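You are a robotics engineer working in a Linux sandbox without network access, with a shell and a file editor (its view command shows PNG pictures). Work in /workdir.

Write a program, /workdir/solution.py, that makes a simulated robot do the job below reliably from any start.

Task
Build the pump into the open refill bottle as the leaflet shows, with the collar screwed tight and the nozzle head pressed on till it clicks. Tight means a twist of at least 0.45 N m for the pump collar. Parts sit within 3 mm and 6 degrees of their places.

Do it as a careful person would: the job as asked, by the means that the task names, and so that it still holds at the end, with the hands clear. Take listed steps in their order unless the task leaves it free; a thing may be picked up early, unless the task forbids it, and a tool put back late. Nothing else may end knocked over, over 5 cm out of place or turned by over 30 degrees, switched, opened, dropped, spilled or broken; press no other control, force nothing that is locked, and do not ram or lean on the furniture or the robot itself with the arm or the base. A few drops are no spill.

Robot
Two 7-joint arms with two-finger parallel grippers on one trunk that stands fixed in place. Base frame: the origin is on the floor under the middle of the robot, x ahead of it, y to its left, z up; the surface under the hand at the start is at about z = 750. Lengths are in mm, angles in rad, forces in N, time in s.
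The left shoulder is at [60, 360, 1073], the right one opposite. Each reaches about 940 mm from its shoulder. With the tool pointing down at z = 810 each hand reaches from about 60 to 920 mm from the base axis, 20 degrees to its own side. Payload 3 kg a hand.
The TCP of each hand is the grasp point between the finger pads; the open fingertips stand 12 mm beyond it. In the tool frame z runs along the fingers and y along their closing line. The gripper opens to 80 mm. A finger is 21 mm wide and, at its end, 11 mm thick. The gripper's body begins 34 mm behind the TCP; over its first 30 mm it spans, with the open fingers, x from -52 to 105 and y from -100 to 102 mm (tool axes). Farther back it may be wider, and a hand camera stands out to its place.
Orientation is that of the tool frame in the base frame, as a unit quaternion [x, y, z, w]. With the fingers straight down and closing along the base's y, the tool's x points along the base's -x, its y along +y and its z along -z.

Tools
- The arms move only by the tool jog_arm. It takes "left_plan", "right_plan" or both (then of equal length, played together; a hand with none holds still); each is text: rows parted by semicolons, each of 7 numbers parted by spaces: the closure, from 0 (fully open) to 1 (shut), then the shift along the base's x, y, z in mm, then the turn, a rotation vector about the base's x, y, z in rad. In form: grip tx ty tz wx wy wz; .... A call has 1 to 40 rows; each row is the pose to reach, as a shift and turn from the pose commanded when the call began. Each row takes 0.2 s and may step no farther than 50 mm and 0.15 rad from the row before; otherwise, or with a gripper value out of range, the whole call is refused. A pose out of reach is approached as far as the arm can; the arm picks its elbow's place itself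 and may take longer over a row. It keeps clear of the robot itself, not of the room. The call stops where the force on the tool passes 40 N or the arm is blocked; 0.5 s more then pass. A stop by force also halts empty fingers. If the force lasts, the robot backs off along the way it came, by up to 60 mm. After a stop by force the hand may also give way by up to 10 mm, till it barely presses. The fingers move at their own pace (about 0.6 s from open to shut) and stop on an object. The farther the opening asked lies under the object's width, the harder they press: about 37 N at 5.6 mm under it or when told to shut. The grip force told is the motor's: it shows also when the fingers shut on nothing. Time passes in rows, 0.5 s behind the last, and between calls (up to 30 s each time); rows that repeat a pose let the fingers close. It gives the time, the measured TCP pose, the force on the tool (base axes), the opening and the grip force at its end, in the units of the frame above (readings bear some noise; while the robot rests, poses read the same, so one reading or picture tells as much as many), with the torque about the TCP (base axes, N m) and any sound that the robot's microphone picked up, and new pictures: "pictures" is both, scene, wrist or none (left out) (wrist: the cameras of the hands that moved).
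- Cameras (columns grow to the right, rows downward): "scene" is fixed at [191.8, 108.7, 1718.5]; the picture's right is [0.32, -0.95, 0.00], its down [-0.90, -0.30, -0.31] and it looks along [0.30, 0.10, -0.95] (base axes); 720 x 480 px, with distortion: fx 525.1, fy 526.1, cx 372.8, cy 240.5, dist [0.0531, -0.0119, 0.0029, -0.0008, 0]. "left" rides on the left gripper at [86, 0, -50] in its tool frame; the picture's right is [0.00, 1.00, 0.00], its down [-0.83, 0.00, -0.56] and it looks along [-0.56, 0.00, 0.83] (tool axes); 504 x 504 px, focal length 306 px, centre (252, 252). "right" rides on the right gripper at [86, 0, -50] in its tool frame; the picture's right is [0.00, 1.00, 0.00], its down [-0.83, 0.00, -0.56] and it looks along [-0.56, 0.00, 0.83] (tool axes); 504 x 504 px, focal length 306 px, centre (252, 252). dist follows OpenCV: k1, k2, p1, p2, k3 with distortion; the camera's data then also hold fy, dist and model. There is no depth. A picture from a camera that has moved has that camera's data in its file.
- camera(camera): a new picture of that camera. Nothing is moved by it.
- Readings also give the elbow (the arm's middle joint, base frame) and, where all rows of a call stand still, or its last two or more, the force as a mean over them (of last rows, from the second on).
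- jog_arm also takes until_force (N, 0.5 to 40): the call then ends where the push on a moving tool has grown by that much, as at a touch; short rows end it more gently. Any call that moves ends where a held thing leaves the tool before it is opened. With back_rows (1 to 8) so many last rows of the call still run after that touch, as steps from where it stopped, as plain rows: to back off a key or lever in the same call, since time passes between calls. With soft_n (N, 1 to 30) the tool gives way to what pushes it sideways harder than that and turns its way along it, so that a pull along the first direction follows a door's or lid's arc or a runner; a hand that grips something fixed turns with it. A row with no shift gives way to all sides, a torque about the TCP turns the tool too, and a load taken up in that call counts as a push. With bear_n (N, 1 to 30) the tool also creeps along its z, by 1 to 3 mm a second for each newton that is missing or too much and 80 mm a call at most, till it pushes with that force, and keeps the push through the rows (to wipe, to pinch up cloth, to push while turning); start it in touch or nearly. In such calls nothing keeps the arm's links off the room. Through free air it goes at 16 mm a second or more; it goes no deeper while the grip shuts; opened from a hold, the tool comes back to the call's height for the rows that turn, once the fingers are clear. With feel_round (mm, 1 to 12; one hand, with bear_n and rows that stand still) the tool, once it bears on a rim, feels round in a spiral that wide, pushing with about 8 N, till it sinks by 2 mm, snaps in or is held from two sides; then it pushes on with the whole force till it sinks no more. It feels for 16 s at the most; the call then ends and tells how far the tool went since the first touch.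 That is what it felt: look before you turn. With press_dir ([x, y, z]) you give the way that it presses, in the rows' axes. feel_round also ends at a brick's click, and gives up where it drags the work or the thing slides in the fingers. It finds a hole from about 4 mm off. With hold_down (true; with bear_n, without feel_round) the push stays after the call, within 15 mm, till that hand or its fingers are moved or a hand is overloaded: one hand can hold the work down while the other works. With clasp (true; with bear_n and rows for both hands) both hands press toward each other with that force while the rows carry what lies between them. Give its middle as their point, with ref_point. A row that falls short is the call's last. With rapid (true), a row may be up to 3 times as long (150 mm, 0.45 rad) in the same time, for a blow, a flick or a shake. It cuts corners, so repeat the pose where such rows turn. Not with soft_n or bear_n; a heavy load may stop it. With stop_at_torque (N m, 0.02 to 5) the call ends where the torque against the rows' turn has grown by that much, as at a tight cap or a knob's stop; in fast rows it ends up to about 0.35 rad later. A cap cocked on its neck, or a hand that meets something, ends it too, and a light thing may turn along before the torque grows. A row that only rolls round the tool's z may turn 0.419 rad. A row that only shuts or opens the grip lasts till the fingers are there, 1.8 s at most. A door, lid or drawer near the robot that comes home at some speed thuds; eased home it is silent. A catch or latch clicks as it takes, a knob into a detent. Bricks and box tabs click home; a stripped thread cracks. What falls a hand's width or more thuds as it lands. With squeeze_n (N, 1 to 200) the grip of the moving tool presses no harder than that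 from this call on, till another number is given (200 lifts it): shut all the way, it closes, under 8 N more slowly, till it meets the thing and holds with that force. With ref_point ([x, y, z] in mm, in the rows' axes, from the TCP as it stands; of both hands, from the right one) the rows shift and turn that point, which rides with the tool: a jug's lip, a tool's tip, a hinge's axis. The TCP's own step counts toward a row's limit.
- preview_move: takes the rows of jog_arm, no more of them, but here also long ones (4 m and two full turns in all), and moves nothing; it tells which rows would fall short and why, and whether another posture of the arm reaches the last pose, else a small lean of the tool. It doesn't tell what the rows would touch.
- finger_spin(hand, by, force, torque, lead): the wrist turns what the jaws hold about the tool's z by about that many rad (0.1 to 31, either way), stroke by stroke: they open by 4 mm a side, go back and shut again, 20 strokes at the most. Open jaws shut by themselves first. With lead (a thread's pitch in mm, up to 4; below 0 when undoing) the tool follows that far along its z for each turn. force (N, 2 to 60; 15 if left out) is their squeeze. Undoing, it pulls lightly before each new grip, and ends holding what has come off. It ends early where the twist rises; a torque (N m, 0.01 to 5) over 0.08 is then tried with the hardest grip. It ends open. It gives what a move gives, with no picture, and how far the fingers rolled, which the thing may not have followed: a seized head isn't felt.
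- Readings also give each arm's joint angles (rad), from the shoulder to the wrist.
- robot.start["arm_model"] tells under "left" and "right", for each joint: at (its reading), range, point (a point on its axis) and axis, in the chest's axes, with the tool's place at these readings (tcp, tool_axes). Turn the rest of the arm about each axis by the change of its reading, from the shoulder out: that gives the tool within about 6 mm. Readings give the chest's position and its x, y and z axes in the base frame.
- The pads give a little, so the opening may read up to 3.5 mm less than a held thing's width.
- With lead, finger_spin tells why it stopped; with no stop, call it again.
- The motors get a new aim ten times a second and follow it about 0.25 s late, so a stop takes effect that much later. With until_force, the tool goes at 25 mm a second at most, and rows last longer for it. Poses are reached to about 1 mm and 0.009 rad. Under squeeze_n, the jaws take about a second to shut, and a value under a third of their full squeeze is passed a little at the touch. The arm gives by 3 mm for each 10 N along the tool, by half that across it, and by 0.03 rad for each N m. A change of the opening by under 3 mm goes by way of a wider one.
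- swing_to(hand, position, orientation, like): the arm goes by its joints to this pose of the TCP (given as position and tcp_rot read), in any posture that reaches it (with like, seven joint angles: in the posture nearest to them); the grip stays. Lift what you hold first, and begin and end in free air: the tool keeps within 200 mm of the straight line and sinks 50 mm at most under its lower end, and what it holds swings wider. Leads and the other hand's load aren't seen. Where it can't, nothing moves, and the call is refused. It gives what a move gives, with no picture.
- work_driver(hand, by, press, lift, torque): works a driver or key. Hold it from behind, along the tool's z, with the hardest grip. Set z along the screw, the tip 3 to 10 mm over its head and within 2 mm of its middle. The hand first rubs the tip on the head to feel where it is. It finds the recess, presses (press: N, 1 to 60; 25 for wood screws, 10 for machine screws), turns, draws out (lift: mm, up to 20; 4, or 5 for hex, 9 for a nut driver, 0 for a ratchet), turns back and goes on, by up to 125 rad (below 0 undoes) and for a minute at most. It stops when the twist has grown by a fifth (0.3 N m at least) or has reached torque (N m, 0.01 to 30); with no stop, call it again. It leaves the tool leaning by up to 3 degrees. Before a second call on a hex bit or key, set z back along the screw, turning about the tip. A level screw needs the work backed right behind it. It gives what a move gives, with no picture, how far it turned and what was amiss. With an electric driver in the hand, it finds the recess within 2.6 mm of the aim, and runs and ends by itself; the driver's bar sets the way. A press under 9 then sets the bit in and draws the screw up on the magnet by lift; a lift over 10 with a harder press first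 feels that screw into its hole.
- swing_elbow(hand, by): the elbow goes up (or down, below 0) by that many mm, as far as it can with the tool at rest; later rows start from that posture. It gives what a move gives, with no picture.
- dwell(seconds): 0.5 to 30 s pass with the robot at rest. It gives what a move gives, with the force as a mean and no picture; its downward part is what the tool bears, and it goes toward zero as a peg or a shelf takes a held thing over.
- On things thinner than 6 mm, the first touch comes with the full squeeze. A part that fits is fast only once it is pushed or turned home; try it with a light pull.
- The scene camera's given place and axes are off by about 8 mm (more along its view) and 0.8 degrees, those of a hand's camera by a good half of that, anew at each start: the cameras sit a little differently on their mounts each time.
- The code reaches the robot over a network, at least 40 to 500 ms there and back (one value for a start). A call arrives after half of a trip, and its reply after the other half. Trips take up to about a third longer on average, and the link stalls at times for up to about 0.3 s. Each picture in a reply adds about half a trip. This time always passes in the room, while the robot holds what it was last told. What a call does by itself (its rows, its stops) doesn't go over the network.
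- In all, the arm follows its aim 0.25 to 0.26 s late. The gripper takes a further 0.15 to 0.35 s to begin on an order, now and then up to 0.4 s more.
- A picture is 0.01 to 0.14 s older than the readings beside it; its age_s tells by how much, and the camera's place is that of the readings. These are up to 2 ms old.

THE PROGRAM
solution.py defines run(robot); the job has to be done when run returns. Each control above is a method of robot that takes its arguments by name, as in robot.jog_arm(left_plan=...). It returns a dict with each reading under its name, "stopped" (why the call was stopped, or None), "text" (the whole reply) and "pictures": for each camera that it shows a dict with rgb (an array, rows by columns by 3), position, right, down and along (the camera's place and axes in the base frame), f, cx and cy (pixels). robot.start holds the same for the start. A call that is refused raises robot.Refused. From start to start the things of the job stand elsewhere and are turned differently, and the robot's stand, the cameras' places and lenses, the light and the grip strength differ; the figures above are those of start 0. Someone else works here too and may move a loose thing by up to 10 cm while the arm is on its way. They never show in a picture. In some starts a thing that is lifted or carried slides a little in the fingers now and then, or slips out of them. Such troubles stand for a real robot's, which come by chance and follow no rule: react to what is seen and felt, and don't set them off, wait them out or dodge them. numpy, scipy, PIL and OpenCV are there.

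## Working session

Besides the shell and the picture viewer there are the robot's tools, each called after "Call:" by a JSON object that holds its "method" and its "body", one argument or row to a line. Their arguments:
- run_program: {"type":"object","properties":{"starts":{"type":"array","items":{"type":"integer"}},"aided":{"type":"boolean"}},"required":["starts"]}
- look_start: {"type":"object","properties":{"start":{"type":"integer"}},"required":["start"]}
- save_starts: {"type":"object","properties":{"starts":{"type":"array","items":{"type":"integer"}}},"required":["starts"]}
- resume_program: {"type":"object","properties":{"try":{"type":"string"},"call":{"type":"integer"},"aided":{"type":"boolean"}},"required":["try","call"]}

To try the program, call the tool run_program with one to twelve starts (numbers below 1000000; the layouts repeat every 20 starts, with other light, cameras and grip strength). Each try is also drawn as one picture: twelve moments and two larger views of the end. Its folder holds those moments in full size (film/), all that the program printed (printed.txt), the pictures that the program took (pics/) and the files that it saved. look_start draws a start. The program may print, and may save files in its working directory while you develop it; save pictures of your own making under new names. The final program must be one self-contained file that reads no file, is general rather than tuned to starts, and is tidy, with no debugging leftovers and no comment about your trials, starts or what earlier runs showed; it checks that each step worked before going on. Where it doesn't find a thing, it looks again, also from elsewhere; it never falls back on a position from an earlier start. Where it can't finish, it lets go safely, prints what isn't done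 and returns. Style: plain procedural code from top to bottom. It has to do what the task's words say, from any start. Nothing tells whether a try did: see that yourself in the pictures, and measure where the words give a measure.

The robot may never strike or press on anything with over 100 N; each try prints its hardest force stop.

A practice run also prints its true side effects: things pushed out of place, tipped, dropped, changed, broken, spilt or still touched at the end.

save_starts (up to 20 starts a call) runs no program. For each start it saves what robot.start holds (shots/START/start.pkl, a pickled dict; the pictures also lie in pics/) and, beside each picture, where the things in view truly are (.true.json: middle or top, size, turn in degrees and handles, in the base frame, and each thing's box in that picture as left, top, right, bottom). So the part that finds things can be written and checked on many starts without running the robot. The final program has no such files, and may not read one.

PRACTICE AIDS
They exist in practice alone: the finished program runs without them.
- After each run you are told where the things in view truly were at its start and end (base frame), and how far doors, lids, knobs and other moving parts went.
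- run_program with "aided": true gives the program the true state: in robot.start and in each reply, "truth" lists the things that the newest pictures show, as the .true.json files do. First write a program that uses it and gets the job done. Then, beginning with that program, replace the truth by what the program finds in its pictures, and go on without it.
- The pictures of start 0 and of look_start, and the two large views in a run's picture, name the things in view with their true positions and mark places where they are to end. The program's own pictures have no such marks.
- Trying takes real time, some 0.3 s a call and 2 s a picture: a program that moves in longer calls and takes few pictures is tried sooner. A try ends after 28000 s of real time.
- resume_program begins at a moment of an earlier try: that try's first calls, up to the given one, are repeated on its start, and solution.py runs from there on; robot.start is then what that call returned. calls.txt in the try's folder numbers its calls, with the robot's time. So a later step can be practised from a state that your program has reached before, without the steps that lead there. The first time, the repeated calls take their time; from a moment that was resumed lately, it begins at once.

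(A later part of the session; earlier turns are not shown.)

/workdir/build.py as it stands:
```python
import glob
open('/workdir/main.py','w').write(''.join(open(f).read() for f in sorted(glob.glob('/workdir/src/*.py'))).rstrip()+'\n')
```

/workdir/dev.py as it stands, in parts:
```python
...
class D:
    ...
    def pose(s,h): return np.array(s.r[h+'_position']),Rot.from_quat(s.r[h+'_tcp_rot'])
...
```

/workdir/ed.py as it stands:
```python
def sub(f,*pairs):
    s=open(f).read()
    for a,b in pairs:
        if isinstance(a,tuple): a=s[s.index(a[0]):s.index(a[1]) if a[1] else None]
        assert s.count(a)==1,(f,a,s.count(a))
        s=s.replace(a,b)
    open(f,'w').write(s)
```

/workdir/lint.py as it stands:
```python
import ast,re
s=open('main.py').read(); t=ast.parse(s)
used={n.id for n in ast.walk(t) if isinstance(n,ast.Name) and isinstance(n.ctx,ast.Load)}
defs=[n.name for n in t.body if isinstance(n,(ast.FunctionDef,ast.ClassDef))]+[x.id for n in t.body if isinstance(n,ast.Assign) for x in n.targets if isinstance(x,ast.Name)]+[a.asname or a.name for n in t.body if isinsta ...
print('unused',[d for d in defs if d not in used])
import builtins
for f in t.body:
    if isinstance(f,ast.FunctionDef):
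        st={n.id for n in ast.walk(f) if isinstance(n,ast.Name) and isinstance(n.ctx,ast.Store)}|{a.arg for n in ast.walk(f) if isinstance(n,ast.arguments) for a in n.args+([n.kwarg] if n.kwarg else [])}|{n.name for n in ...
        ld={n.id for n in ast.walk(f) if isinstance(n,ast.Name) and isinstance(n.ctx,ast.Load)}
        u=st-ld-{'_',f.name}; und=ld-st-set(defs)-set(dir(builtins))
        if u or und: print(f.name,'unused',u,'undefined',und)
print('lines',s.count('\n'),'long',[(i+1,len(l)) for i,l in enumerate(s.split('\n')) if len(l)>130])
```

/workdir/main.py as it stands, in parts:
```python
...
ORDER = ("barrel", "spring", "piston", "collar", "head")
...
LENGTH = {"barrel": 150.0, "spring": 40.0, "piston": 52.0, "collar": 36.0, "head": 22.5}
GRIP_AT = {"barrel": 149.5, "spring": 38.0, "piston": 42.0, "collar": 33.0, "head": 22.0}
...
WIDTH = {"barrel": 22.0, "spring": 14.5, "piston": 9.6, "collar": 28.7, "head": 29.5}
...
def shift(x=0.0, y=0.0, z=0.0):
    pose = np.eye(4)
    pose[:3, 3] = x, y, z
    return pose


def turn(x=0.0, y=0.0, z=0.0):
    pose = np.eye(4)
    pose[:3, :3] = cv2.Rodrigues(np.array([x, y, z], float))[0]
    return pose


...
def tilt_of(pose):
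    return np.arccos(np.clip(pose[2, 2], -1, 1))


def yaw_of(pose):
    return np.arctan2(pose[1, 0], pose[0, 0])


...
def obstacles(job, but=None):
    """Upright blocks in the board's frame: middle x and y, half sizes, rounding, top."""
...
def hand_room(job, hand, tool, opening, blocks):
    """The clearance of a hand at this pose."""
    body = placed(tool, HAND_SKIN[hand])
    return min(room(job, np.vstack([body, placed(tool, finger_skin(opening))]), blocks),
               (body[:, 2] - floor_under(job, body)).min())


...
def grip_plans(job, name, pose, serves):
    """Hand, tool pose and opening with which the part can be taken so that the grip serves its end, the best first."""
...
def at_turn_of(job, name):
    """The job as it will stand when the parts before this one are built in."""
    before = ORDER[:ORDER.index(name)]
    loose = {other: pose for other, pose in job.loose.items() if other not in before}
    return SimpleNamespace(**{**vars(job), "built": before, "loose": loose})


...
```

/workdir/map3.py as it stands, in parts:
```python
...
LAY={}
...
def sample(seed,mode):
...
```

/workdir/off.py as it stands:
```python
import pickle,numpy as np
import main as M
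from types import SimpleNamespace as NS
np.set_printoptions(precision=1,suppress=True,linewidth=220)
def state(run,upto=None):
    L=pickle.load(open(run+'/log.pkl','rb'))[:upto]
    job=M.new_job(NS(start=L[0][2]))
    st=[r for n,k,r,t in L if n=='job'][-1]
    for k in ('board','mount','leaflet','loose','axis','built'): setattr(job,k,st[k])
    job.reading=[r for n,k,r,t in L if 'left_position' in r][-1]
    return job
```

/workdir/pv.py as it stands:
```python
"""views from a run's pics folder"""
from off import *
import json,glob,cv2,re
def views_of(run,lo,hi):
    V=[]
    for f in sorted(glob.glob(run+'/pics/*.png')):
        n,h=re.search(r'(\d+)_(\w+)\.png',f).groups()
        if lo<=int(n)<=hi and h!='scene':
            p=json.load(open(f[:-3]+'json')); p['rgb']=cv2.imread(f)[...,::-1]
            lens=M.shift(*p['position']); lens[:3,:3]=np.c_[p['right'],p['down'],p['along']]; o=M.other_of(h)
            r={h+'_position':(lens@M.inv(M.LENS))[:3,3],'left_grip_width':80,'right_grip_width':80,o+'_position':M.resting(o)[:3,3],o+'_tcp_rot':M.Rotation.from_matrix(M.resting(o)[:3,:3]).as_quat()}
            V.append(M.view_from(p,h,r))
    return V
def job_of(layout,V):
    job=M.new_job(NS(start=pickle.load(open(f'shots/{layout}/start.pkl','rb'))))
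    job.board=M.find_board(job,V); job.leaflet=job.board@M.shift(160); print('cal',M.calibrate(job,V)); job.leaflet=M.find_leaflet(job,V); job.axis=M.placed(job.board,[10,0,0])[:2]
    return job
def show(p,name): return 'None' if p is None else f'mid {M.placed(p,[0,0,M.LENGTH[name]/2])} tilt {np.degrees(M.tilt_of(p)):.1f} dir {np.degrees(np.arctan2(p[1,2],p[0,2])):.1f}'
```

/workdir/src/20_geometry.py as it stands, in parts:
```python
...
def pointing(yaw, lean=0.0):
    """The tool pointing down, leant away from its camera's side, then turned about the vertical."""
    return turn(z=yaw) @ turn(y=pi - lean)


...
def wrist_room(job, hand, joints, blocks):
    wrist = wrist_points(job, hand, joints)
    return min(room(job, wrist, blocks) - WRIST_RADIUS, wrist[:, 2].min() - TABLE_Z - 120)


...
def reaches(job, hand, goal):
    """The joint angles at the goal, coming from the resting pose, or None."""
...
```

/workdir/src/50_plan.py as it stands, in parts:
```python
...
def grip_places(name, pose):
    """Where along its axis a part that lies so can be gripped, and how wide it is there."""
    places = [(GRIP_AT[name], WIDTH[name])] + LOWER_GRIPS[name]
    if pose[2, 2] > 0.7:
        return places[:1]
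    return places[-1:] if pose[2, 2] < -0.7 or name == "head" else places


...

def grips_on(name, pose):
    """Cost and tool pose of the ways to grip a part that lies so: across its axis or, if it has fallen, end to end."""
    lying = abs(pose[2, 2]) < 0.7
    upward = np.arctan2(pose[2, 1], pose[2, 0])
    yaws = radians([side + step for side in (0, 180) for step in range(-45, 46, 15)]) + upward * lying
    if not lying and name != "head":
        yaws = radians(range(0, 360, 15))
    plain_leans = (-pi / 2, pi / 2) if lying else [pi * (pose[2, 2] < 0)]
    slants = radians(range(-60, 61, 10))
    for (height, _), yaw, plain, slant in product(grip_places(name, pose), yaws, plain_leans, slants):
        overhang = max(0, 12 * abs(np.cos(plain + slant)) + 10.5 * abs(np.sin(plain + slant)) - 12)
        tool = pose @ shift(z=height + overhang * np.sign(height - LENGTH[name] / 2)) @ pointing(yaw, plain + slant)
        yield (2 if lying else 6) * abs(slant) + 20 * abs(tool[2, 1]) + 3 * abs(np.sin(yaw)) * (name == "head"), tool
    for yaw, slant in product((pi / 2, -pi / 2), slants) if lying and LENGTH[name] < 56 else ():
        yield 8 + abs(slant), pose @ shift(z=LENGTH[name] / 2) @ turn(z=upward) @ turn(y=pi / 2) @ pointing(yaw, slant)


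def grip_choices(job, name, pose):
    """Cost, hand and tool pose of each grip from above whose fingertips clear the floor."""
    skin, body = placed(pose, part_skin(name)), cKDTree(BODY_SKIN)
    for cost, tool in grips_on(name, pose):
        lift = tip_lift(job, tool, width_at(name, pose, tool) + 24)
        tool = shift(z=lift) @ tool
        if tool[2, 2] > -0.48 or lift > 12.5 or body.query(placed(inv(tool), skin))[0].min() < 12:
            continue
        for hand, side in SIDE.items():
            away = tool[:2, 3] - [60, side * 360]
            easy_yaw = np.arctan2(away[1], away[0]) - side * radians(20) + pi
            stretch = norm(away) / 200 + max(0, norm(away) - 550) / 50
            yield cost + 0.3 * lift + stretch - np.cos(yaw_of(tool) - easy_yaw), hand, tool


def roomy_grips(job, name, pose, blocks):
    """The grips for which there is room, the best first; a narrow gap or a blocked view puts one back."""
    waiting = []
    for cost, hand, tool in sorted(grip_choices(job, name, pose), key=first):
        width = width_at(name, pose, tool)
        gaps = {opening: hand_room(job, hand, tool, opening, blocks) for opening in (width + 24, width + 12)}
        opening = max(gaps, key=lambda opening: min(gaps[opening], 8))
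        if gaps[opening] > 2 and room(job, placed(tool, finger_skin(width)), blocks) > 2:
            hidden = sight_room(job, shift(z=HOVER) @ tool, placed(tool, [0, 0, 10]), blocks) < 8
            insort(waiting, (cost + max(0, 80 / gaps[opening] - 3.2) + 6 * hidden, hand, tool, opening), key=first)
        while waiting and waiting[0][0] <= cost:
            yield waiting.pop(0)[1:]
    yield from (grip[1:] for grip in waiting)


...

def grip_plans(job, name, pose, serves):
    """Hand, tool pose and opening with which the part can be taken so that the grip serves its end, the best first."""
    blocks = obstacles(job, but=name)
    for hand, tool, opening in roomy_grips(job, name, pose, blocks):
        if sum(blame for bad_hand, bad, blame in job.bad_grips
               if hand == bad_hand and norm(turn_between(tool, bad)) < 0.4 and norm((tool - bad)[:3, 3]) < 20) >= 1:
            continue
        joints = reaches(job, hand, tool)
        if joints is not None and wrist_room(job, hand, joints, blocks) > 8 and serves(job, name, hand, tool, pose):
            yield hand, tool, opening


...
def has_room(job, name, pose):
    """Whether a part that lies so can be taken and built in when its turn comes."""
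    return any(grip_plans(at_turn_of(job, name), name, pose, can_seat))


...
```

```bash
cd /workdir; cp main.py main_v2.py; cat > t14.py <<'E'
from map3 import *
import main_v1 as O
from collections import Counter
def one(seed):
    rng=np.random.default_rng(seed); s=4
    (lx,ly,lyaw),d=LAY[s]; name='collar'; out=[]
    dl,dy,dc=rng.uniform(-6,6),rng.uniform(-1.5,1.5),rng.normal(0,.8,2)
    for K in (O,M):
        job=NS(**vars(base)); bx,by=d['barrel'][0]-7,d['barrel'][1]-125; job.board=M.shift(bx,by); job.leaflet=M.shift(lx+dl,ly)@M.turn(z=np.radians(lyaw+dy)); job.axis=np.array([bx+10.,by]); job.built=[]; job.bad_grips=[]
        job.loose={n:M.shift(*d[n][:2],756)@M.turn(z=np.radians(d[n][3])) for n in M.ORDER[1:]}
        p=job.loose[name]; p[:2,3]+=dc
        g=next(K.grip_plans(K.at_turn_of(job,name),name,p,K.can_seat),None); k='s'
        if g is None: g=next(K.grip_plans(job,name,p,K.can_shift),None); k='M'
        out.append('!' if g is None else f'{k} {g[0][0]} t{np.degrees(M.tilt_of(g[1])):.0f} y{np.degrees(M.yaw_of(g[1])):.0f} o{g[2]:.0f} room{K.hand_room(job,g[0],g[1],g[2],K.obstacles(job,but=name)):.1f}')
    return f'{dl:.1f} {dy:.1f} {dc} {out}'
print(LAY[4])
with Pool(2) as P: print(*P.map(one,range(14)),sep='\n')
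E
OMP_NUM_THREADS=1 python t14.py; cat > t15.py <<'E'
from pv import *
for run in ('runs/026_start204','runs/029_start224'):
    fs=sorted(f for f in glob.glob(run+'/pics/*.png') if 'scene' not in f and not f.split('/')[-1].startswith('000'))
    n=[int(f.split('/')[-1][:3]) for f in fs]; V=views_of(run,n[1],n[10]); job=job_of(4,V); print(job.leaflet[:2,3],np.degrees(M.yaw_of(job.leaflet)))
E
OMP_NUM_THREADS=1 python t15.py; grep -h -A12 '"pump leaflet"' shots/4/pics/*.true.json | tr -d ' \n' | cut -c1-400
```

```text
((812.0, 172.0, 2.0), {'barrel': [640.0, 204.0, 782.0, -90.0], 'spring': [580.0, 259.0, 776.0, 145.0], 'piston': [586.0, 115.0, 782.0, -35.0], 'collar': [741.0, 67.0, 774.0, 143.0], 'head': [512.0, 158.0, 767.0, 127.0]})
1.6 -0.7 [0.5 0.1] ['M l t170 y-7 o53 room4.7', 'M l t170 y-7 o53 room4.7']
0.1 1.4 [ 0.3 -1. ] ['M l t170 y-7 o53 room4.4', 'M l t170 y-7 o53 room4.4']
-2.9 -0.6 [-0.3 -2. ] ['!', '!']
-5.0 -0.8 [ 0.3 -0.5] ['!', '!']
5.3 0.0 [1.3 0.5] ['M l t170 y-7 o53 room5.5', 'M l t170 y-7 o53 room5.5']
3.7 0.9 [-0.2  0.3] ['M l t170 y-7 o53 room4.0', 'M l t170 y-7 o53 room4.0']
0.5 -0.5 [-2.  -0.1] ['M l t170 y-7 o53 room2.1', 'M l t170 y-7 o53 room2.1']
1.5 1.2 [-0.2 -0.7] ['M l t170 y-7 o53 room3.9', 'M l t170 y-7 o53 room3.9']
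-2.1 1.5 [-1.1 -0.3] ['M l t170 y-7 o53 room3.1', 'M l t170 y-7 o53 room3.1']
4.4 -0.6 [-1.3  0.5] ['M l t170 y-7 o53 room2.8', 'M l t170 y-7 o53 room2.8']
5.5 -0.9 [-0.6  0.2] ['M l t170 y-7 o53 room3.5', 'M l t170 y-7 o53 room3.5']
-4.5 -0.0 [ 1.  -0.4] ['M l t170 y-22 o53 room2.0', 'M l t170 y-22 o53 room2.0']
-3.0 1.3 [0.6 0.6] ['M l t170 y8 o53 room4.5', 'M l t170 y8 o53 room4.5']
4.4 1.1 [0.8 0.1] ['M l t170 y-7 o53 room4.9', 'M l t170 y-7 o53 room4.9']
cal 0.11940808190465366
[812. 172.] 2.0
cal 0.11146430759698536
[812. 172.] 2.0
```

```bash
cd /workdir; cat > t16.py <<'E'
from map3 import *
from itertools import product
def case(k):
    if k<0:
        (lx,ly,lyaw),d=LAY[4]; name='collar'
        job=NS(**vars(base)); bx,by=d['barrel'][0]-7,d['barrel'][1]-125; job.board=M.shift(bx,by); job.leaflet=M.shift(lx-4,ly)@M.turn(z=np.radians(lyaw)); job.axis=np.array([bx+10.,by]); job.built=list(M.ORDER[:3*(k==-2)]); job.bad_grips=[]
        job.loose={n:M.shift(*d[n][:2],756)@M.turn(z=np.radians(d[n][3])) for n in M.ORDER[1+2*(k==-2):]}; p=job.loose[name]
    else: job,name,p,_=sample(k,'moved')
    B=M.obstacles(job,but=name); R=[]
    for yaw,slant,up in product(range(0,360,5),range(-60,61,5),(0,5)):
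        s=np.radians(slant); over=max(0,12*abs(np.cos(s))+10.5*abs(np.sin(s))-12)
        t=p@M.shift(z=M.GRIP_AT[name]+over+up)@M.pointing(np.radians(yaw),s)
        for h in M.HANDS:
            r=M.hand_room(job,h,t,M.WIDTH[name]+12,B)
            if r>-3: R.append((r,yaw,slant,up,h,t))
    out=[]
    for r,yaw,slant,up,h,t in sorted(R,key=M.first,reverse=True)[:150]:
        j=M.reaches(job,h,t)
        if j is not None: w=M.wrist_room(job,h,j,B); out.append((round(min(r,w-6),1),round(r,1),round(w),yaw,slant,up,h[0]))
    return k,len(R),[tuple(float(x) if not isinstance(x,(str,int)) else x for x in o) for o in sorted(out,reverse=True)[:5]]
with Pool(2) as P: print(*P.map(case,[-1,-2,115,152,164,204,263],1),sep='\n')
E
OMP_NUM_THREADS=1 python t16.py
```

```text
(-1, 190, [(4.5, 4.5, 38, 40, -10, 5, 'r'), (4.5, 4.5, 36, 40, -10, 5, 'l'), (3.7, 3.7, 38, 35, -10, 5, 'r'), (3.7, 3.7, 38, 20, -10, 5, 'r'), (3.7, 3.7, 37, 20, -10, 5, 'l')])
(-2, 190, [(1.3, 1.3, 36, 255, -20, 5, 'l'), (1.0, 1.0, 23, 260, -15, 5, 'l'), (0.4, 0.4, 37, 250, -20, 5, 'l'), (-0.1, 0.2, 6, 45, -15, 5, 'r'), (-0.1, -0.1, 9, 50, -15, 5, 'r')])
(115, 234, [(2.9, 2.9, 31, 320, -25, 5, 'l'), (2.1, 2.1, 14, 220, 10, 5, 'l'), (1.9, 1.9, 30, 320, -20, 5, 'l'), (1.7, 1.7, 26, 325, -25, 5, 'l'), (1.7, 1.7, 24, 325, -25, 0, 'l')])
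(152, 295, [(6.6, 6.6, 13, 180, -15, 5, 'r'), (6.1, 6.1, 13, 200, -10, 5, 'r'), (5.5, 5.5, 14, 185, -15, 5, 'r'), (5.5, 5.5, 12, 175, -15, 5, 'r'), (5.2, 5.4, 11, 325, -25, 5, 'l')])
(164, 302, [(4.2, 4.2, 10, 165, -20, 5, 'l'), (3.8, 4.0, 10, 170, -20, 5, 'l'), (3.5, 3.5, 10, 160, -20, 5, 'l'), (2.7, 4.4, 9, 175, -20, 5, 'l'), (1.8, 2.5, 8, 165, -20, 0, 'l')])
(204, 291, [(1.2, 1.2, 21, 320, -15, 5, 'l'), (0.3, 0.3, 25, 35, -25, 5, 'l'), (-0.1, -0.1, 17, 320, -15, 0, 'l'), (-0.2, -0.2, 6, 165, -15, 5, 'l'), (-0.5, -0.5, 23, 35, -25, 0, 'l')])
(263, 1240, [(19.3, 22.0, 25, 85, -35, 5, 'l'), (15.6, 21.9, 22, 40, -35, 5, 'r'), (10.7, 26.0, 17, 90, -40, 5, 'l'), (10.6, 21.8, 17, 50, -35, 5, 'r'), (9.6, 25.7, 16, 85, -40, 5, 'l')])
```

```bash
cd /workdir; cat > e.py <<'E'
from ed import sub
sub('src/50_plan.py',
(('def grips_on','    for yaw, slant in product((pi / 2'),'''def grips_on(name, pose, cramped):
    """Cost and tool pose of the ways to grip a part that lies so: across its axis or, if it has fallen, end to end.

    For a cramped part the angles are tried in finer steps, and a standing one is gripped less deep.
    """
    lying = abs(pose[2, 2]) < 0.7
    upward = np.arctan2(pose[2, 1], pose[2, 0])
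    yaw_step, slant_step = (5, 5) if cramped else (15, 10)
    yaws = radians([side + step for side in (0, 180) for step in range(-45, 46, yaw_step)]) + upward * lying
    if not lying and name != "head":
        yaws = radians(range(0, 360, yaw_step))
    plain_leans = (-pi / 2, pi / 2) if lying else [pi * (pose[2, 2] < 0)]
    slants = radians(range(-60, 61, slant_step))
    for (height, _), yaw, plain, slant in product(grip_places(name, pose), yaws, plain_leans, slants):
        overhang = max(0, 12 * abs(np.cos(plain + slant)) + 10.5 * abs(np.sin(plain + slant)) - 12) + 5 * (cramped and not lying)
        tool = pose @ shift(z=height + overhang * np.sign(height - LENGTH[name] / 2)) @ pointing(yaw, plain + slant)
        yield (2 if lying else 6) * abs(slant) + 20 * abs(tool[2, 1]) + 3 * abs(np.sin(yaw)) * (name == "head"), tool
'''),
('def grip_choices(job, name, pose):','def grip_choices(job, name, pose, cramped):'),
('in grips_on(name, pose):','in grips_on(name, pose, cramped):'),
('def roomy_grips(job, name, pose, blocks):','def roomy_grips(job, name, pose, blocks, cramped):'),
('grip_choices(job, name, pose), key','grip_choices(job, name, pose, cramped), key'),
('def grip_plans(job, name, pose, serves):','def grip_plans(job, name, pose, serves, tiers=(False, True)):'),
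('    for hand, tool, opening in roomy_grips(job, name, pose, blocks):','    for hand, tool, opening in chain(*(roomy_grips(job, name, pose, blocks, cramped) for cramped in tiers)):'),
('name, pose, can_seat))','name, pose, can_seat, tiers=[False]))'))
E
python e.py && python build.py && python lint.py; OMP_NUM_THREADS=1 python t14.py | cut -d"'" -f4 | tr '\n' ';';  OMP_NUM_THREADS=1 python map3.py moved '[115,152,164,204,263]'; OMP_NUM_THREADS=1 timeout 400 python map3.py fallen 'range(100)'
```

```text
unused []
lines 1476 long []
spring;s l t160 y-142 o53 room4.3;s l t170 y-42 o53 room4.5;M l t170 y3 o53 room4.8;!;s l t160 y-137 o53 room4.7;s l t160 y-142 o53 room4.4;s l t160 y-142 o53 room4.1;s l t160 y-142 o53 room4.4;s l t160 y-142 o53 room4.4;s l t160 y-142 o53 room4.1;s l t160 y-142 o53 room4.4;M l t170 y-22 o53 room2.0;s l t160 y-142 o53 room4.4;s l t160 y-137 o53 room4.8;20 moved Counter({'seat': 4, 'NONE': 1}) max time 124
NONE 204 4 collar 108 19 0 66 124 | 
Still running in the background as job /tmp/bash_jobs.1000/89ac5a662a95 (pid 3468).
```

```bash
cd /workdir; cat /tmp/bash_jobs.1000/89ac5a662a95/stdout | tail -3; ps aux | grep map3 | head
```

```text
lines 1476 long []
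spring;s l t160 y-142 o53 room4.3;s l t170 y-42 o53 room4.5;M l t170 y3 o53 room4.8;!;s l t160 y-137 o53 room4.7;s l t160 y-142 o53 room4.4;s l t160 y-142 o53 room4.1;s l t160 y-142 o53 room4.4;s l t160 y-142 o53 room4.4;s l t160 y-142 o53 room4.1;s l t160 y-142 o53 room4.4;M l t170 y-22 o53 room2.0;s l t160 y-142 o53 room4.4;s l t160 y-137 o53 room4.8;20 moved Counter({'seat': 4, 'NONE': 1}) max time 124
NONE 204 4 collar 108 19 0 66 124 | 
agent     3492  0.0  0.0   7696  3116 ?        S    19:44   0:00 timeout 400 python map3.py fallen range(100)
agent     3616  0.0  0.0   4320  2656 ?        S    19:50   0:00 grep map3
```

```bash
cd /workdir; pkill -f map3.py; cat > t17.py <<'E'
from map3 import *
def one(seed):
    job,name,p,info=sample(seed,'fallen'); t=time.time()
    if any(M.grip_plans(job,name,p,M.can_seat,[False])) or any(M.grip_plans(job,name,p,M.can_shift,[False])): return None
    t1=time.time(); B=M.obstacles(job,but=name); n=len(list(M.roomy_grips(job,name,p,B,True))); t2=time.time()
    r='seat' if any(M.grip_plans(job,name,p,M.can_seat,[True])) else None
    t3=time.time(); r=r or ('shift' if any(M.grip_plans(job,name,p,M.can_shift,[True])) else 'NONE')
    print(info,r,n,*(round(x) for x in (t1-t,t2-t1,t3-t2,time.time()-t3)),flush=True)
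with Pool(2) as P: P.map(one,range(100),1)
E
OMP_NUM_THREADS=1 timeout 560 python t17.py
```

```text
(6, 6, 'piston', 140, 6, 100, 79) NONE 0 1 2 2 2
(4, 4, 'collar', 78, -37, 150, 97) shift 41 5 12 13 68
(29, 9, 'head', -24, -98, -50, 224) shift 10 1 3 3 3
(25, 5, 'piston', 30, 82, -40, 137) shift 6 3 7 7 44
(44, 4, 'collar', 85, 22, -50, 88) NONE 2 5 13 12 12
(54, 14, 'spring', 95, -44, -120, 147) NONE 0 7 10 10 10
(64, 4, 'piston', -52, 33, -120, 216) NONE 0 3 8 10 8
(68, 8, 'piston', 58, -20, 80, 138) NONE 0 4 8 8 8
```

```bash
cd /workdir; for r in 027_start212 029_start222 029_start231 026_start202 026_start205 026_start208; do echo $r; sed -n '42,400p' runs/$r/calls.txt | awk '{printf "%s",substr($4,1,1)}' | sed 's/pjc/V/g; s/pj/T/g'; echo; done
```

```text
027_start212
VVjjjjjTjjjTVVVVTjcTVVVVTjcTVVjjjjjjjjTjVcTjjjjjjjjjTjcVTVVjjjjjjjTTjccTjjjjjjjVVTVVjjjjTVcTjjjjjjVVTVVjjjjjjjTTjccTjjjjjjjjVVTjjjjjjfjjjfjjVVTVVjjjjjjTVcTjjjjjVVTjjjjjVVT
029_start222
VVjjjjjjjjTjVcTjjjjjjjjjTjcVTVVjjjjjjjjTVcTjjjjjjVVTVVjjjjjjjjTVcTjjjjjjjjjTVVTVVjjjjjjjjTVcTjjjjjjjjVVTjjjjjjfjjfjjjfjjVVTVVjjjjjjjjTVVVVTjcTVVVVTjcTVVjjjjjjjjTTjccTjjjjjjjjjjVVT
029_start231
jVVjjjjjjjjTjVcTjjjjjjjVVTVVjjjjjjjjTVcTjjjjjjVVTVVjjjjjjjTVcTjjjjjjjjjTVVTVjjjjjjjjTVcTjjjjjVVTjjjjfjjjjjfjjVVTVVTVVVVTjcTVVVVTVTTjcVjjjjVjjjjjjjjjVVTjjjjjVVT
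026_start202
VVjjjjjjjjTjVcTjjjjjjjTjcVTVVjjjjjjjjTVcTjjjjjjVVTVVjjjjjjTVcTjjjjjjjjjVVTVVVVVVTjcTVVVVTjcTVVjjjjjjjjTVcTjjjjjjjjjVVTjjjjjjfjjfjjVVTVVjjjjjjjTVcTjjjjjjjjjVVT
026_start205
VVjjjjjjjjTjVcTjjjjjjVVTVVjjjjjjjjTjjVVTVVVVVVTjcTVVVVTjcTVVjjjjjjjjTVcTjjjjjjVVTVVjjjjjTTjccTjjjjjjVVTVVjjjjjjjjTVcTjjjjjjjjjVVTjjfjjjjjfjjVVTVVjjjjjTVcTjjjjjjjjjVVT
026_start208
VVjjjjjjjjTjTVcTjjjjjjjjjVVTVVjjjjjjjjjjTVVVVTjcTVVVVTjcTVVjjjjjjTVcTjjjjjjjjVVTVVjjjjjjjjTVcTjjjjjjjjjVVTVVjjjjjTVcTjjjjjjjjjVVTjjjjfjjjfjjVVTVVjjjjjjjjTTjccTjjjjjjjjVVT
```

```bash
cd /workdir; cp main.py solution.py
```

```text
(no output)
```

Call:
{"method": "run_program", "body": {
  "starts": [229,230,232,233,234,235,236,237,238,239,244,264]
}}

```text
start 229: the program ran to its end; ended at 553 s after 259 calls; force stops 0; side effects: none; picture: runs/030_start229/film.png
truly, at the start (base frame, mm): pump barrel middle [490.0, 104.0, 782.0], turned -90.0 degrees; pump spring middle [409.0, 203.0, 770.0], turned 89.0 degrees; pump piston middle [543.0, -259.0, 776.0], turned 109.0 degrees; pump collar middle [351.0, -215.0, 771.0], turned 17.0 degrees; nozzle head middle [458.0, -120.0, 767.0], turned 51.0 degrees; bottle brush middle [478.0, -545.0, 812.0], turned -90.0 degrees; long peg middle [593.0, -485.0, 795.0], turned -90.0 degrees; short peg middle [518.0, -500.0, 780.0], turned -90.0 degrees; pump leaflet middle [782.0, 47.0, 883.0], turned -85.0 degrees; refill bottle middle [493.0, -21.0, 826.0], turned -90.0 degrees; long peg middle [593.0, -545.0, 795.0], turned -90.0 degrees; washed cap middle [411.0, -485.0, 767.0], turned -90.0 degrees; peg board middle [503.0, -545.0, 764.0], turned -90.0 degrees; short peg middle [518.0, -590.0, 780.0], turned -90.0 degrees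; long peg middle [593.0, -605.0, 795.0], turned -90.0 degrees; washed cap middle [411.0, -545.0, 767.0], turned -90.0 degrees
truly, at the end (base frame, mm): pump piston middle [493.0, -22.0, 926.0], turned 115.0 degrees; pump collar middle [493.0, -22.0, 900.0], turned 108.0 degrees; nozzle head middle [493.0, -36.0, 951.0], turned -92.0 degrees; bottle brush middle [478.0, -545.0, 812.0], turned -90.0 degrees; washed cap middle [411.0, -485.0, 767.0], turned -90.0 degrees; lens box middle [408.0, 485.0, 759.0], turned -86.0 degrees; short peg middle [518.0, -500.0, 780.0], turned -90.0 degrees; washed cap middle [411.0, -545.0, 767.0], turned -90.0 degrees; wipes box middle [513.0, 480.0, 758.0], turned -95.0 degrees; long peg middle [593.0, -485.0, 795.0], turned -90.0 degrees; washed cap middle [411.0, -605.0, 767.0], turned -90.0 degrees; long peg middle [593.0, -545.0, 795.0], turned -90.0 degrees; peg board middle [503.0, -545.0, 764.0], turned -90.0 degrees; short peg middle [518.0, -590.0, 780.0], turned -90.0 degrees; brown mailer right inner wall middle [446.0, 604.0, 751.0], turned to -0.0 degrees (shut 90.0, open 0.0); long peg middle [593.0, -605.0, 795.0], turned -90.0 degrees
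truly, parts that move: brown mailer right inner wall turns from 90 (shut) to 0 (open) degrees: -0 at the start, -0 to -0 on the way, -0 at the end; brown mailer right wall top turns from 90 (shut) to 0 (open) degrees: -0 at the start, -0 to -0 on the way, -0 at the end

start 230: the program ran to its end; ended at 507 s after 241 calls; force stops 0; side effects: none; picture: runs/030_start230/film.png
truly, at the start (base frame, mm): pump barrel middle [490.0, 154.0, 782.0], turned -90.0 degrees; pump spring middle [375.0, -73.0, 776.0], turned -115.0 degrees; pump piston middle [600.0, -231.0, 776.0], turned 2.0 degrees; pump collar middle [463.0, -125.0, 774.0], turned 150.0 degrees; nozzle head middle [628.0, -111.0, 761.0], turned 131.0 degrees; refill bottle middle [493.0, 29.0, 826.0], turned -90.0 degrees; bottle brush middle [478.0, -495.0, 812.0], turned -90.0 degrees; long peg middle [593.0, -435.0, 795.0], turned -90.0 degrees; pump board middle [483.0, 29.0, 766.0], turned -90.0 degrees; long peg middle [593.0, -495.0, 795.0], turned -90.0 degrees; short peg middle [518.0, -450.0, 780.0], turned -90.0 degrees; long peg middle [593.0, -555.0, 795.0], turned -90.0 degrees; short peg middle [518.0, -540.0, 780.0], turned -90.0 degrees; peg board middle [503.0, -495.0, 764.0], turned -90.0 degrees
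truly, at the end (base frame, mm): pump piston middle [494.0, 29.0, 926.0], turned 60.0 degrees; pump collar middle [493.0, 29.0, 900.0], turned -128.0 degrees; nozzle head middle [494.0, 15.0, 951.0], turned -90.0 degrees; bottle brush middle [478.0, -495.0, 812.0], turned -90.0 degrees; washed cap middle [411.0, -435.0, 767.0], turned -90.0 degrees; washed cap middle [411.0, -495.0, 767.0], turned -90.0 degrees; short peg middle [518.0, -450.0, 780.0], turned -90.0 degrees; long peg middle [593.0, -435.0, 795.0], turned -90.0 degrees; washed cap middle [411.0, -555.0, 767.0], turned -90.0 degrees; lens box middle [408.0, 535.0, 759.0], turned -86.0 degrees; short peg middle [518.0, -540.0, 780.0], turned -90.0 degrees; long peg middle [593.0, -495.0, 795.0], turned -90.0 degrees; peg board middle [503.0, -495.0, 764.0], turned -90.0 degrees; wipes box middle [513.0, 530.0, 758.0], turned -95.0 degrees; long peg middle [593.0, -555.0, 795.0], turned -90.0 degrees

start 232: the program ran to its end; ended at 558 s after 251 calls; force stops 0; side effects: none; picture: runs/030_start232/film.png
truly, at the start (base frame, mm): pump barrel middle [490.0, 204.0, 782.0], turned -90.0 degrees; pump spring middle [547.0, 121.0, 776.0], turned -122.0 degrees; pump piston middle [448.0, -174.0, 776.0], turned 52.0 degrees; pump collar middle [606.0, 27.0, 774.0], turned 153.0 degrees; nozzle head middle [499.0, -111.0, 767.0], turned 179.0 degrees; pump leaflet middle [793.0, 182.0, 883.0], turned -103.0 degrees; long peg middle [593.0, -385.0, 795.0], turned -90.0 degrees; refill bottle middle [493.0, 79.0, 826.0], turned -90.0 degrees; bottle brush middle [478.0, -445.0, 812.0], turned -90.0 degrees; long peg middle [593.0, -445.0, 795.0], turned -90.0 degrees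; short peg middle [518.0, -400.0, 780.0], turned -90.0 degrees
truly, at the end (base frame, mm): pump piston middle [492.0, 79.0, 926.0], turned 34.0 degrees; pump collar middle [492.0, 79.0, 900.0], turned -68.0 degrees; nozzle head middle [492.0, 65.0, 951.0], turned -91.0 degrees; bottle brush middle [478.0, -445.0, 812.0], turned -90.0 degrees; washed cap middle [411.0, -385.0, 767.0], turned -90.0 degrees; washed cap middle [411.0, -445.0, 767.0], turned -90.0 degrees; short peg middle [518.0, -400.0, 780.0], turned -90.0 degrees; washed cap middle [411.0, -505.0, 767.0], turned -90.0 degrees; short peg middle [518.0, -490.0, 780.0], turned -90.0 degrees; long peg middle [593.0, -385.0, 795.0], turned -90.0 degrees; long peg middle [593.0, -445.0, 795.0], turned -90.0 degrees; peg board middle [503.0, -445.0, 764.0], turned -90.0 degrees; long peg middle [593.0, -505.0, 795.0], turned -90.0 degrees

start 233: the program ran to its end; ended at 713 s after 323 calls; force stops 0; side effects: none; picture: runs/030_start233/film.png
truly, at the start (base frame, mm): pump barrel middle [540.0, 154.0, 782.0], turned -90.0 degrees; pump spring middle [498.0, -80.0, 776.0], turned 126.0 degrees; pump piston middle [607.0, 6.0, 782.0], turned 34.0 degrees; pump collar middle [626.0, -77.0, 774.0], turned -171.0 degrees; nozzle head middle [431.0, -132.0, 767.0], turned -122.0 degrees; refill bottle middle [543.0, 29.0, 826.0], turned -90.0 degrees; long peg middle [643.0, -435.0, 795.0], turned -90.0 degrees; washed cap middle [461.0, -435.0, 767.0], turned -90.0 degrees; short peg middle [568.0, -450.0, 780.0], turned -90.0 degrees; pump board middle [533.0, 29.0, 766.0], turned -90.0 degrees; long peg middle [643.0, -495.0, 795.0], turned -90.0 degrees; washed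 cap middle [461.0, -495.0, 767.0], turned -90.0 degrees; wipes box middle [563.0, 530.0, 758.0], turned -95.0 degrees; lens box middle [458.0, 535.0, 759.0], turned -86.0 degrees
truly, at the end (base frame, mm): pump piston middle [543.0, 29.0, 926.0], turned 149.0 degrees; pump collar middle [543.0, 29.0, 900.0], turned -83.0 degrees; nozzle head middle [543.0, 15.0, 951.0], turned -92.0 degrees; bottle brush middle [528.0, -495.0, 812.0], turned -90.0 degrees; washed cap middle [461.0, -435.0, 767.0], turned -90.0 degrees; washed cap middle [461.0, -495.0, 767.0], turned -90.0 degrees; short peg middle [568.0, -450.0, 780.0], turned -90.0 degrees; washed cap middle [461.0, -555.0, 767.0], turned -90.0 degrees; lens box middle [458.0, 535.0, 759.0], turned -86.0 degrees; short peg middle [568.0, -540.0, 780.0], turned -90.0 degrees; peg board middle [553.0, -495.0, 764.0], turned -90.0 degrees; long peg middle [643.0, -435.0, 795.0], turned -90.0 degrees; long peg middle [643.0, -495.0, 795.0], turned -90.0 degrees; wipes box middle [563.0, 530.0, 758.0], turned -95.0 degrees; long peg middle [643.0, -555.0, 795.0], turned -90.0 degrees

start 234: the program ran to its end; ended at 535 s after 248 calls; force stops 0; side effects: none; picture: runs/030_start234/film.png
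truly, at the start (base frame, mm): pump barrel middle [490.0, 154.0, 782.0], turned -90.0 degrees; pump spring middle [549.0, -33.0, 776.0], turned -8.0 degrees; pump piston middle [462.0, -201.0, 776.0], turned 165.0 degrees; pump collar middle [597.0, 30.0, 774.0], turned -175.0 degrees; nozzle head middle [604.0, -102.0, 767.0], turned -42.0 degrees; bottle brush middle [478.0, -495.0, 812.0], turned -90.0 degrees; refill bottle middle [493.0, 29.0, 826.0], turned -90.0 degrees; long peg middle [593.0, -435.0, 795.0], turned -90.0 degrees; short peg middle [518.0, -450.0, 780.0], turned -90.0 degrees; washed cap middle [411.0, -435.0, 767.0], turned -90.0 degrees; long peg middle [593.0, -495.0, 795.0], turned -90.0 degrees; washed cap middle [411.0, -495.0, 767.0], turned -90.0 degrees; pump board middle [483.0, 29.0, 766.0], turned -90.0 degrees; peg board middle [503.0, -495.0, 764.0], turned -90.0 degrees; short peg middle [518.0, -540.0, 780.0], turned -90.0 degrees; long peg middle [593.0, -555.0, 795.0], turned -90.0 degrees
truly, at the end (base frame, mm): pump piston middle [493.0, 29.0, 926.0], turned -170.0 degrees; pump collar middle [493.0, 29.0, 900.0], turned 108.0 degrees; nozzle head middle [493.0, 15.0, 952.0], turned -91.0 degrees; bottle brush middle [478.0, -495.0, 812.0], turned -90.0 degrees; washed cap middle [411.0, -435.0, 767.0], turned -90.0 degrees; washed cap middle [411.0, -495.0, 767.0], turned -90.0 degrees; short peg middle [518.0, -450.0, 780.0], turned -90.0 degrees; long peg middle [593.0, -435.0, 795.0], turned -90.0 degrees; washed cap middle [411.0, -555.0, 767.0], turned -90.0 degrees; lens box middle [408.0, 535.0, 759.0], turned -86.0 degrees; short peg middle [518.0, -540.0, 780.0], turned -90.0 degrees; long peg middle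 [593.0, -495.0, 795.0], turned -90.0 degrees; peg board middle [503.0, -495.0, 764.0], turned -90.0 degrees; wipes box middle [513.0, 530.0, 758.0], turned -95.0 degrees; long peg middle [593.0, -555.0, 795.0], turned -90.0 degrees

start 235: the program ran to its end; ended at 683 s after 276 calls; force stops 0; side effects: none; picture: runs/030_start235/film.png
truly, at the start (base frame, mm): pump barrel middle [590.0, 204.0, 782.0], turned -90.0 degrees; pump spring middle [579.0, -199.0, 770.0], turned 138.0 degrees; pump piston middle [554.0, -73.0, 782.0], turned 30.0 degrees; pump collar middle [659.0, 111.0, 774.0], turned 164.0 degrees; nozzle head middle [440.0, -36.0, 762.0], turned -122.0 degrees; refill bottle middle [593.0, 79.0, 826.0], turned -90.0 degrees; bottle brush middle [578.0, -445.0, 812.0], turned -90.0 degrees; washed cap middle [511.0, -385.0, 767.0], turned -90.0 degrees; long peg middle [693.0, -385.0, 795.0], turned -90.0 degrees; short peg middle [618.0, -400.0, 780.0], turned -90.0 degrees; pump board middle [583.0, 79.0, 766.0], turned -90.0 degrees; washed cap middle [511.0, -445.0, 767.0], turned -90.0 degrees; long peg middle [693.0, -445.0, 795.0], turned -90.0 degrees; peg board middle [603.0, -445.0, 764.0], turned -90.0 degrees; pump leaflet middle [851.0, 9.0, 883.0], turned -94.0 degrees
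truly, at the end (base frame, mm): pump piston middle [593.0, 80.0, 926.0], turned 7.0 degrees; pump collar middle [593.0, 80.0, 900.0], turned 32.0 degrees; nozzle head middle [592.0, 66.0, 951.0], turned -91.0 degrees; bottle brush middle [578.0, -445.0, 812.0], turned -90.0 degrees; washed cap middle [511.0, -385.0, 767.0], turned -90.0 degrees; washed cap middle [511.0, -445.0, 767.0], turned -90.0 degrees; washed cap middle [511.0, -505.0, 767.0], turned -90.0 degrees; short peg middle [618.0, -400.0, 780.0], turned -90.0 degrees; short peg middle [618.0, -490.0, 780.0], turned -90.0 degrees; lens box middle [508.0, 585.0, 759.0], turned -86.0 degrees; peg board middle [603.0, -445.0, 764.0], turned -90.0 degrees; long peg middle [693.0, -385.0, 795.0], turned -90.0 degrees; long peg middle [693.0, -445.0, 795.0], turned -90.0 degrees

start 236: the program ran to its end; ended at 572 s after 257 calls; force stops 0; side effects: none; picture: runs/030_start236/film.png
truly, at the start (base frame, mm): pump barrel middle [490.0, 54.0, 782.0], turned -90.0 degrees; pump spring middle [495.0, -259.0, 776.0], turned 159.0 degrees; pump piston middle [588.0, -31.0, 782.0], turned 104.0 degrees; pump collar middle [344.0, -29.0, 771.0], turned 25.0 degrees; nozzle head middle [565.0, -279.0, 767.0], turned -74.0 degrees; bottle brush middle [478.0, -595.0, 812.0], turned -90.0 degrees; refill bottle middle [493.0, -71.0, 826.0], turned -90.0 degrees; long peg middle [593.0, -535.0, 795.0], turned -90.0 degrees; short peg middle [518.0, -550.0, 780.0], turned -90.0 degrees; washed cap middle [411.0, -535.0, 767.0], turned -90.0 degrees; long peg middle [593.0, -595.0, 795.0], turned -90.0 degrees; pump leaflet middle [837.0, 47.0, 883.0], turned -89.0 degrees;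 washed cap middle [411.0, -595.0, 767.0], turned -90.0 degrees; peg board middle [503.0, -595.0, 764.0], turned -90.0 degrees; pump board middle [483.0, -71.0, 766.0], turned -90.0 degrees; short peg middle [518.0, -640.0, 780.0], turned -90.0 degrees
truly, at the end (base frame, mm): pump piston middle [494.0, -71.0, 926.0], turned -48.0 degrees; pump collar middle [493.0, -71.0, 900.0], turned -123.0 degrees; nozzle head middle [493.0, -85.0, 951.0], turned -91.0 degrees; bottle brush middle [478.0, -595.0, 812.0], turned -90.0 degrees; lens box middle [408.0, 435.0, 759.0], turned -86.0 degrees; washed cap middle [411.0, -535.0, 767.0], turned -90.0 degrees; wipes box middle [513.0, 430.0, 758.0], turned -95.0 degrees; short peg middle [518.0, -550.0, 780.0], turned -90.0 degrees; washed cap middle [411.0, -595.0, 767.0], turned -90.0 degrees; brown mailer right inner wall middle [446.0, 554.0, 751.0], turned to -0.0 degrees (shut 90.0, open 0.0); long peg middle [593.0, -535.0, 795.0], turned -90.0 degrees; brown mailer right wall top middle [446.0, 585.0, 751.0], turned to -0.0 degrees (shut 90.0, open 0.0); peg board middle [503.0, -595.0, 764.0], turned -90.0 degrees; long peg middle [593.0, -595.0, 795.0], turned -90.0 degrees; brown mailer right outer wall middle [446.0, 618.0, 751.0], turned to -0.0 degrees (shut 90.0, open 0.0); washed cap middle [411.0, -655.0, 767.0], turned -90.0 degrees
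truly, parts that move: brown mailer right inner wall turns from 90 (shut) to 0 (open) degrees: -0 at the start, -0 to -0 on the way, -0 at the end; brown mailer right wall top turns from 90 (shut) to 0 (open) degrees: -0 at the start, -0 to -0 on the way, -0 at the end; brown mailer right outer wall turns from 90 (shut) to 0 (open) degrees: -0 at the start, -0 to -0 on the way, -0 at the end; brown mailer right front ear turns from 90 (shut) to 0 (open) degrees: -0 at the start, -0 to -0 on the way, -0 at the end

start 237: the program ran to its end; ended at 561 s after 273 calls; force stops 0; side effects: none; picture: runs/030_start237/film.png
truly, at the start (base frame, mm): pump barrel middle [590.0, 104.0, 782.0], turned -90.0 degrees; pump spring middle [491.0, 94.0, 776.0], turned 178.0 degrees; pump piston middle [648.0, -98.0, 782.0], turned -149.0 degrees; pump collar middle [504.0, -209.0, 774.0], turned 112.0 degrees; nozzle head middle [663.0, -215.0, 767.0], turned 150.0 degrees; refill bottle middle [593.0, -21.0, 826.0], turned -90.0 degrees; washed cap middle [511.0, -485.0, 767.0], turned -90.0 degrees; bottle brush middle [578.0, -545.0, 812.0], turned -90.0 degrees; pump board middle [583.0, -21.0, 766.0], turned -90.0 degrees; short peg middle [618.0, -500.0, 780.0], turned -90.0 degrees; washed cap middle [511.0, -545.0, 767.0], turned -90.0 degrees; pump leaflet middle [859.0, -93.0, 883.0], turned -87.0 degrees; long peg middle [693.0, -485.0, 795.0], turned -90.0 degrees; peg board middle [603.0, -545.0, 764.0], turned -90.0 degrees; washed cap middle [511.0, -605.0, 767.0], turned -90.0 degrees
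truly, at the end (base frame, mm): pump barrel middle [593.0, -21.0, 839.0], turned 39.0 degrees; pump piston middle [593.0, -21.0, 926.0], turned 105.0 degrees; pump collar middle [593.0, -20.0, 900.0], turned -111.0 degrees; nozzle head middle [593.0, -35.0, 951.0], turned -91.0 degrees; bottle brush middle [578.0, -545.0, 812.0], turned -90.0 degrees; washed cap middle [511.0, -485.0, 767.0], turned -90.0 degrees; lens box middle [508.0, 485.0, 759.0], turned -86.0 degrees; washed cap middle [511.0, -545.0, 767.0], turned -90.0 degrees; short peg middle [618.0, -500.0, 780.0], turned -90.0 degrees; washed cap middle [511.0, -605.0, 767.0], turned -90.0 degrees; wipes box middle [613.0, 480.0, 758.0], turned -95.0 degrees

start 238: the program ran to its end; ended at 577 s after 255 calls; force stops 0; side effects: none; picture: runs/030_start238/film.png
truly, at the start (base frame, mm): pump barrel middle [490.0, 154.0, 782.0], turned -90.0 degrees; pump spring middle [564.0, 31.0, 776.0], turned -143.0 degrees; pump piston middle [363.0, 114.0, 782.0], turned -51.0 degrees; pump collar middle [365.0, 175.0, 774.0], turned 40.0 degrees; nozzle head middle [328.0, -17.0, 761.0], turned 94.0 degrees; pump leaflet middle [811.0, -85.0, 883.0], turned -73.0 degrees; refill bottle middle [493.0, 29.0, 826.0], turned -90.0 degrees; pump board middle [483.0, 29.0, 766.0], turned -90.0 degrees; long peg middle [593.0, -435.0, 795.0], turned -90.0 degrees; lens box middle [408.0, 535.0, 759.0], turned -86.0 degrees; wipes box middle [513.0, 530.0, 758.0], turned -95.0 degrees
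truly, at the end (base frame, mm): pump piston middle [493.0, 28.0, 926.0], turned -7.0 degrees; pump collar middle [493.0, 28.0, 900.0], turned 75.0 degrees; nozzle head middle [493.0, 14.0, 952.0], turned -89.0 degrees; bottle brush middle [478.0, -495.0, 812.0], turned -90.0 degrees; washed cap middle [411.0, -435.0, 767.0], turned -90.0 degrees; washed cap middle [411.0, -495.0, 767.0], turned -90.0 degrees; short peg middle [518.0, -450.0, 780.0], turned -90.0 degrees; long peg middle [593.0, -435.0, 795.0], turned -90.0 degrees; washed cap middle [411.0, -555.0, 767.0], turned -90.0 degrees; lens box middle [408.0, 535.0, 759.0], turned -86.0 degrees; short peg middle [518.0, -540.0, 780.0], turned -90.0 degrees; long peg middle [593.0, -495.0, 795.0], turned -90.0 degrees; peg board middle [503.0, -495.0, 764.0], turned -90.0 degrees; long peg middle [593.0, -555.0, 795.0], turned -90.0 degrees

start 239: the program ran to its end; ended at 619 s after 295 calls; force stops 0; side effects: none; picture: runs/030_start239/film.png
truly, at the start (base frame, mm): pump barrel middle [440.0, 154.0, 782.0], turned -90.0 degrees; pump spring middle [534.0, 80.0, 776.0], turned 52.0 degrees; pump piston middle [581.0, -63.0, 776.0], turned 96.0 degrees; pump collar middle [347.0, 49.0, 774.0], turned -160.0 degrees; nozzle head middle [559.0, -143.0, 767.0], turned 69.0 degrees; long peg middle [543.0, -435.0, 795.0], turned -90.0 degrees; refill bottle middle [443.0, 29.0, 826.0], turned -90.0 degrees; long peg middle [543.0, -495.0, 795.0], turned -90.0 degrees; short peg middle [468.0, -450.0, 780.0], turned -90.0 degrees; pump board middle [433.0, 29.0, 766.0], turned -90.0 degrees; bottle brush middle [428.0, -495.0, 812.0], turned -90.0 degrees; pump leaflet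 middle [817.0, 2.0, 883.0], turned -91.0 degrees; wipes box middle [463.0, 530.0, 758.0], turned -95.0 degrees; lens box middle [358.0, 535.0, 759.0], turned -86.0 degrees; peg board middle [453.0, -495.0, 764.0], turned -90.0 degrees; washed cap middle [361.0, -435.0, 767.0], turned -90.0 degrees
truly, at the end (base frame, mm): pump piston middle [443.0, 30.0, 926.0], turned 97.0 degrees; pump collar middle [443.0, 29.0, 900.0], turned 38.0 degrees; nozzle head middle [442.0, 15.0, 951.0], turned -91.0 degrees; bottle brush middle [428.0, -495.0, 812.0], turned -90.0 degrees; washed cap middle [361.0, -435.0, 767.0], turned -90.0 degrees; short peg middle [468.0, -450.0, 780.0], turned -90.0 degrees; long peg middle [543.0, -435.0, 795.0], turned -90.0 degrees; washed cap middle [361.0, -495.0, 767.0], turned -90.0 degrees; long peg middle [543.0, -495.0, 795.0], turned -90.0 degrees; short peg middle [468.0, -540.0, 780.0], turned -90.0 degrees; peg board middle [453.0, -495.0, 764.0], turned -90.0 degrees; washed cap middle [361.0, -555.0, 767.0], turned -90.0 degrees; lens box middle [358.0, 535.0, 759.0], turned -86.0 degrees; long peg middle [543.0, -555.0, 795.0], turned -90.0 degrees; wipes box middle [463.0, 530.0, 758.0], turned -95.0 degrees

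start 244: the program ran to its end; ended at 585 s after 276 calls; force stops 0; side effects: none; picture: runs/030_start244/film.png
truly, at the start (base frame, mm): pump barrel middle [640.0, 204.0, 782.0], turned -90.0 degrees; pump spring middle [580.0, 259.0, 776.0], turned 145.0 degrees; pump piston middle [586.0, 115.0, 782.0], turned -35.0 degrees; pump collar middle [741.0, 67.0, 774.0], turned 143.0 degrees; nozzle head middle [511.0, 158.0, 767.0], turned 127.0 degrees; refill bottle middle [643.0, 79.0, 826.0], turned -90.0 degrees; long peg middle [743.0, -385.0, 795.0], turned -90.0 degrees; short peg middle [668.0, -400.0, 780.0], turned -90.0 degrees; lens box middle [558.0, 585.0, 759.0], turned -86.0 degrees; pump board middle [633.0, 79.0, 766.0], turned -90.0 degrees; washed cap middle [561.0, -385.0, 767.0], turned -90.0 degrees; wipes box middle [663.0, 580.0, 758.0], turned -95.0 degrees; long peg middle [743.0, -445.0, 795.0], turned -90.0 degrees; peg board middle [653.0, -445.0, 764.0], turned -90.0 degrees
truly, at the end (base frame, mm): pump piston middle [644.0, 80.0, 926.0], turned -95.0 degrees; pump collar middle [643.0, 80.0, 900.0], turned -43.0 degrees; nozzle head middle [642.0, 66.0, 951.0], turned -94.0 degrees; bottle brush middle [628.0, -445.0, 812.0], turned -90.0 degrees; washed cap middle [561.0, -385.0, 767.0], turned -90.0 degrees; washed cap middle [561.0, -445.0, 767.0], turned -90.0 degrees; washed cap middle [561.0, -505.0, 767.0], turned -90.0 degrees; lens box middle [558.0, 585.0, 759.0], turned -86.0 degrees; short peg middle [668.0, -400.0, 780.0], turned -90.0 degrees
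truly, parts that move: brown mailer right inner wall turns from 90 (shut) to 0 (open) degrees: -0 at the start, -0 to -0 on the way, -0 at the end

start 264: the program ran to its end; ended at 666 s after 312 calls; force stops 0; side effects: none; picture: runs/030_start264/film.png
truly, at the start (base frame, mm): pump barrel middle [640.0, 204.0, 782.0], turned -90.0 degrees; pump spring middle [580.0, 259.0, 776.0], turned 145.0 degrees; pump piston middle [586.0, 115.0, 782.0], turned -35.0 degrees; pump collar middle [741.0, 67.0, 774.0], turned 143.0 degrees; nozzle head middle [512.0, 158.0, 767.0], turned 127.0 degrees; refill bottle middle [643.0, 79.0, 826.0], turned -90.0 degrees; bottle brush middle [628.0, -445.0, 812.0], turned -90.0 degrees; long peg middle [743.0, -385.0, 795.0], turned -90.0 degrees; washed cap middle [561.0, -385.0, 767.0], turned -90.0 degrees; short peg middle [668.0, -400.0, 780.0], turned -90.0 degrees; pump board middle [633.0, 79.0, 766.0], turned -90.0 degrees; long peg middle [743.0, -445.0, 795.0], turned -90.0 degrees; washed cap middle [561.0, -445.0, 767.0], turned -90.0 degrees; peg board middle [653.0, -445.0, 764.0], turned -90.0 degrees
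truly, at the end (base frame, mm): pump piston middle [644.0, 78.0, 926.0], turned -83.0 degrees; pump collar middle [644.0, 79.0, 900.0], turned -54.0 degrees; nozzle head middle [643.0, 64.0, 952.0], turned -92.0 degrees; bottle brush middle [628.0, -445.0, 812.0], turned -90.0 degrees; washed cap middle [561.0, -385.0, 767.0], turned -90.0 degrees; washed cap middle [561.0, -445.0, 767.0], turned -90.0 degrees; washed cap middle [561.0, -505.0, 767.0], turned -90.0 degrees; lens box middle [558.0, 585.0, 759.0], turned -86.0 degrees; short peg middle [668.0, -400.0, 780.0], turned -90.0 degrees
truly, parts that move: brown mailer right inner wall turns from 90 (shut) to 0 (open) degrees: -0 at the start, -0 to -0 on the way, -0 at the end
```

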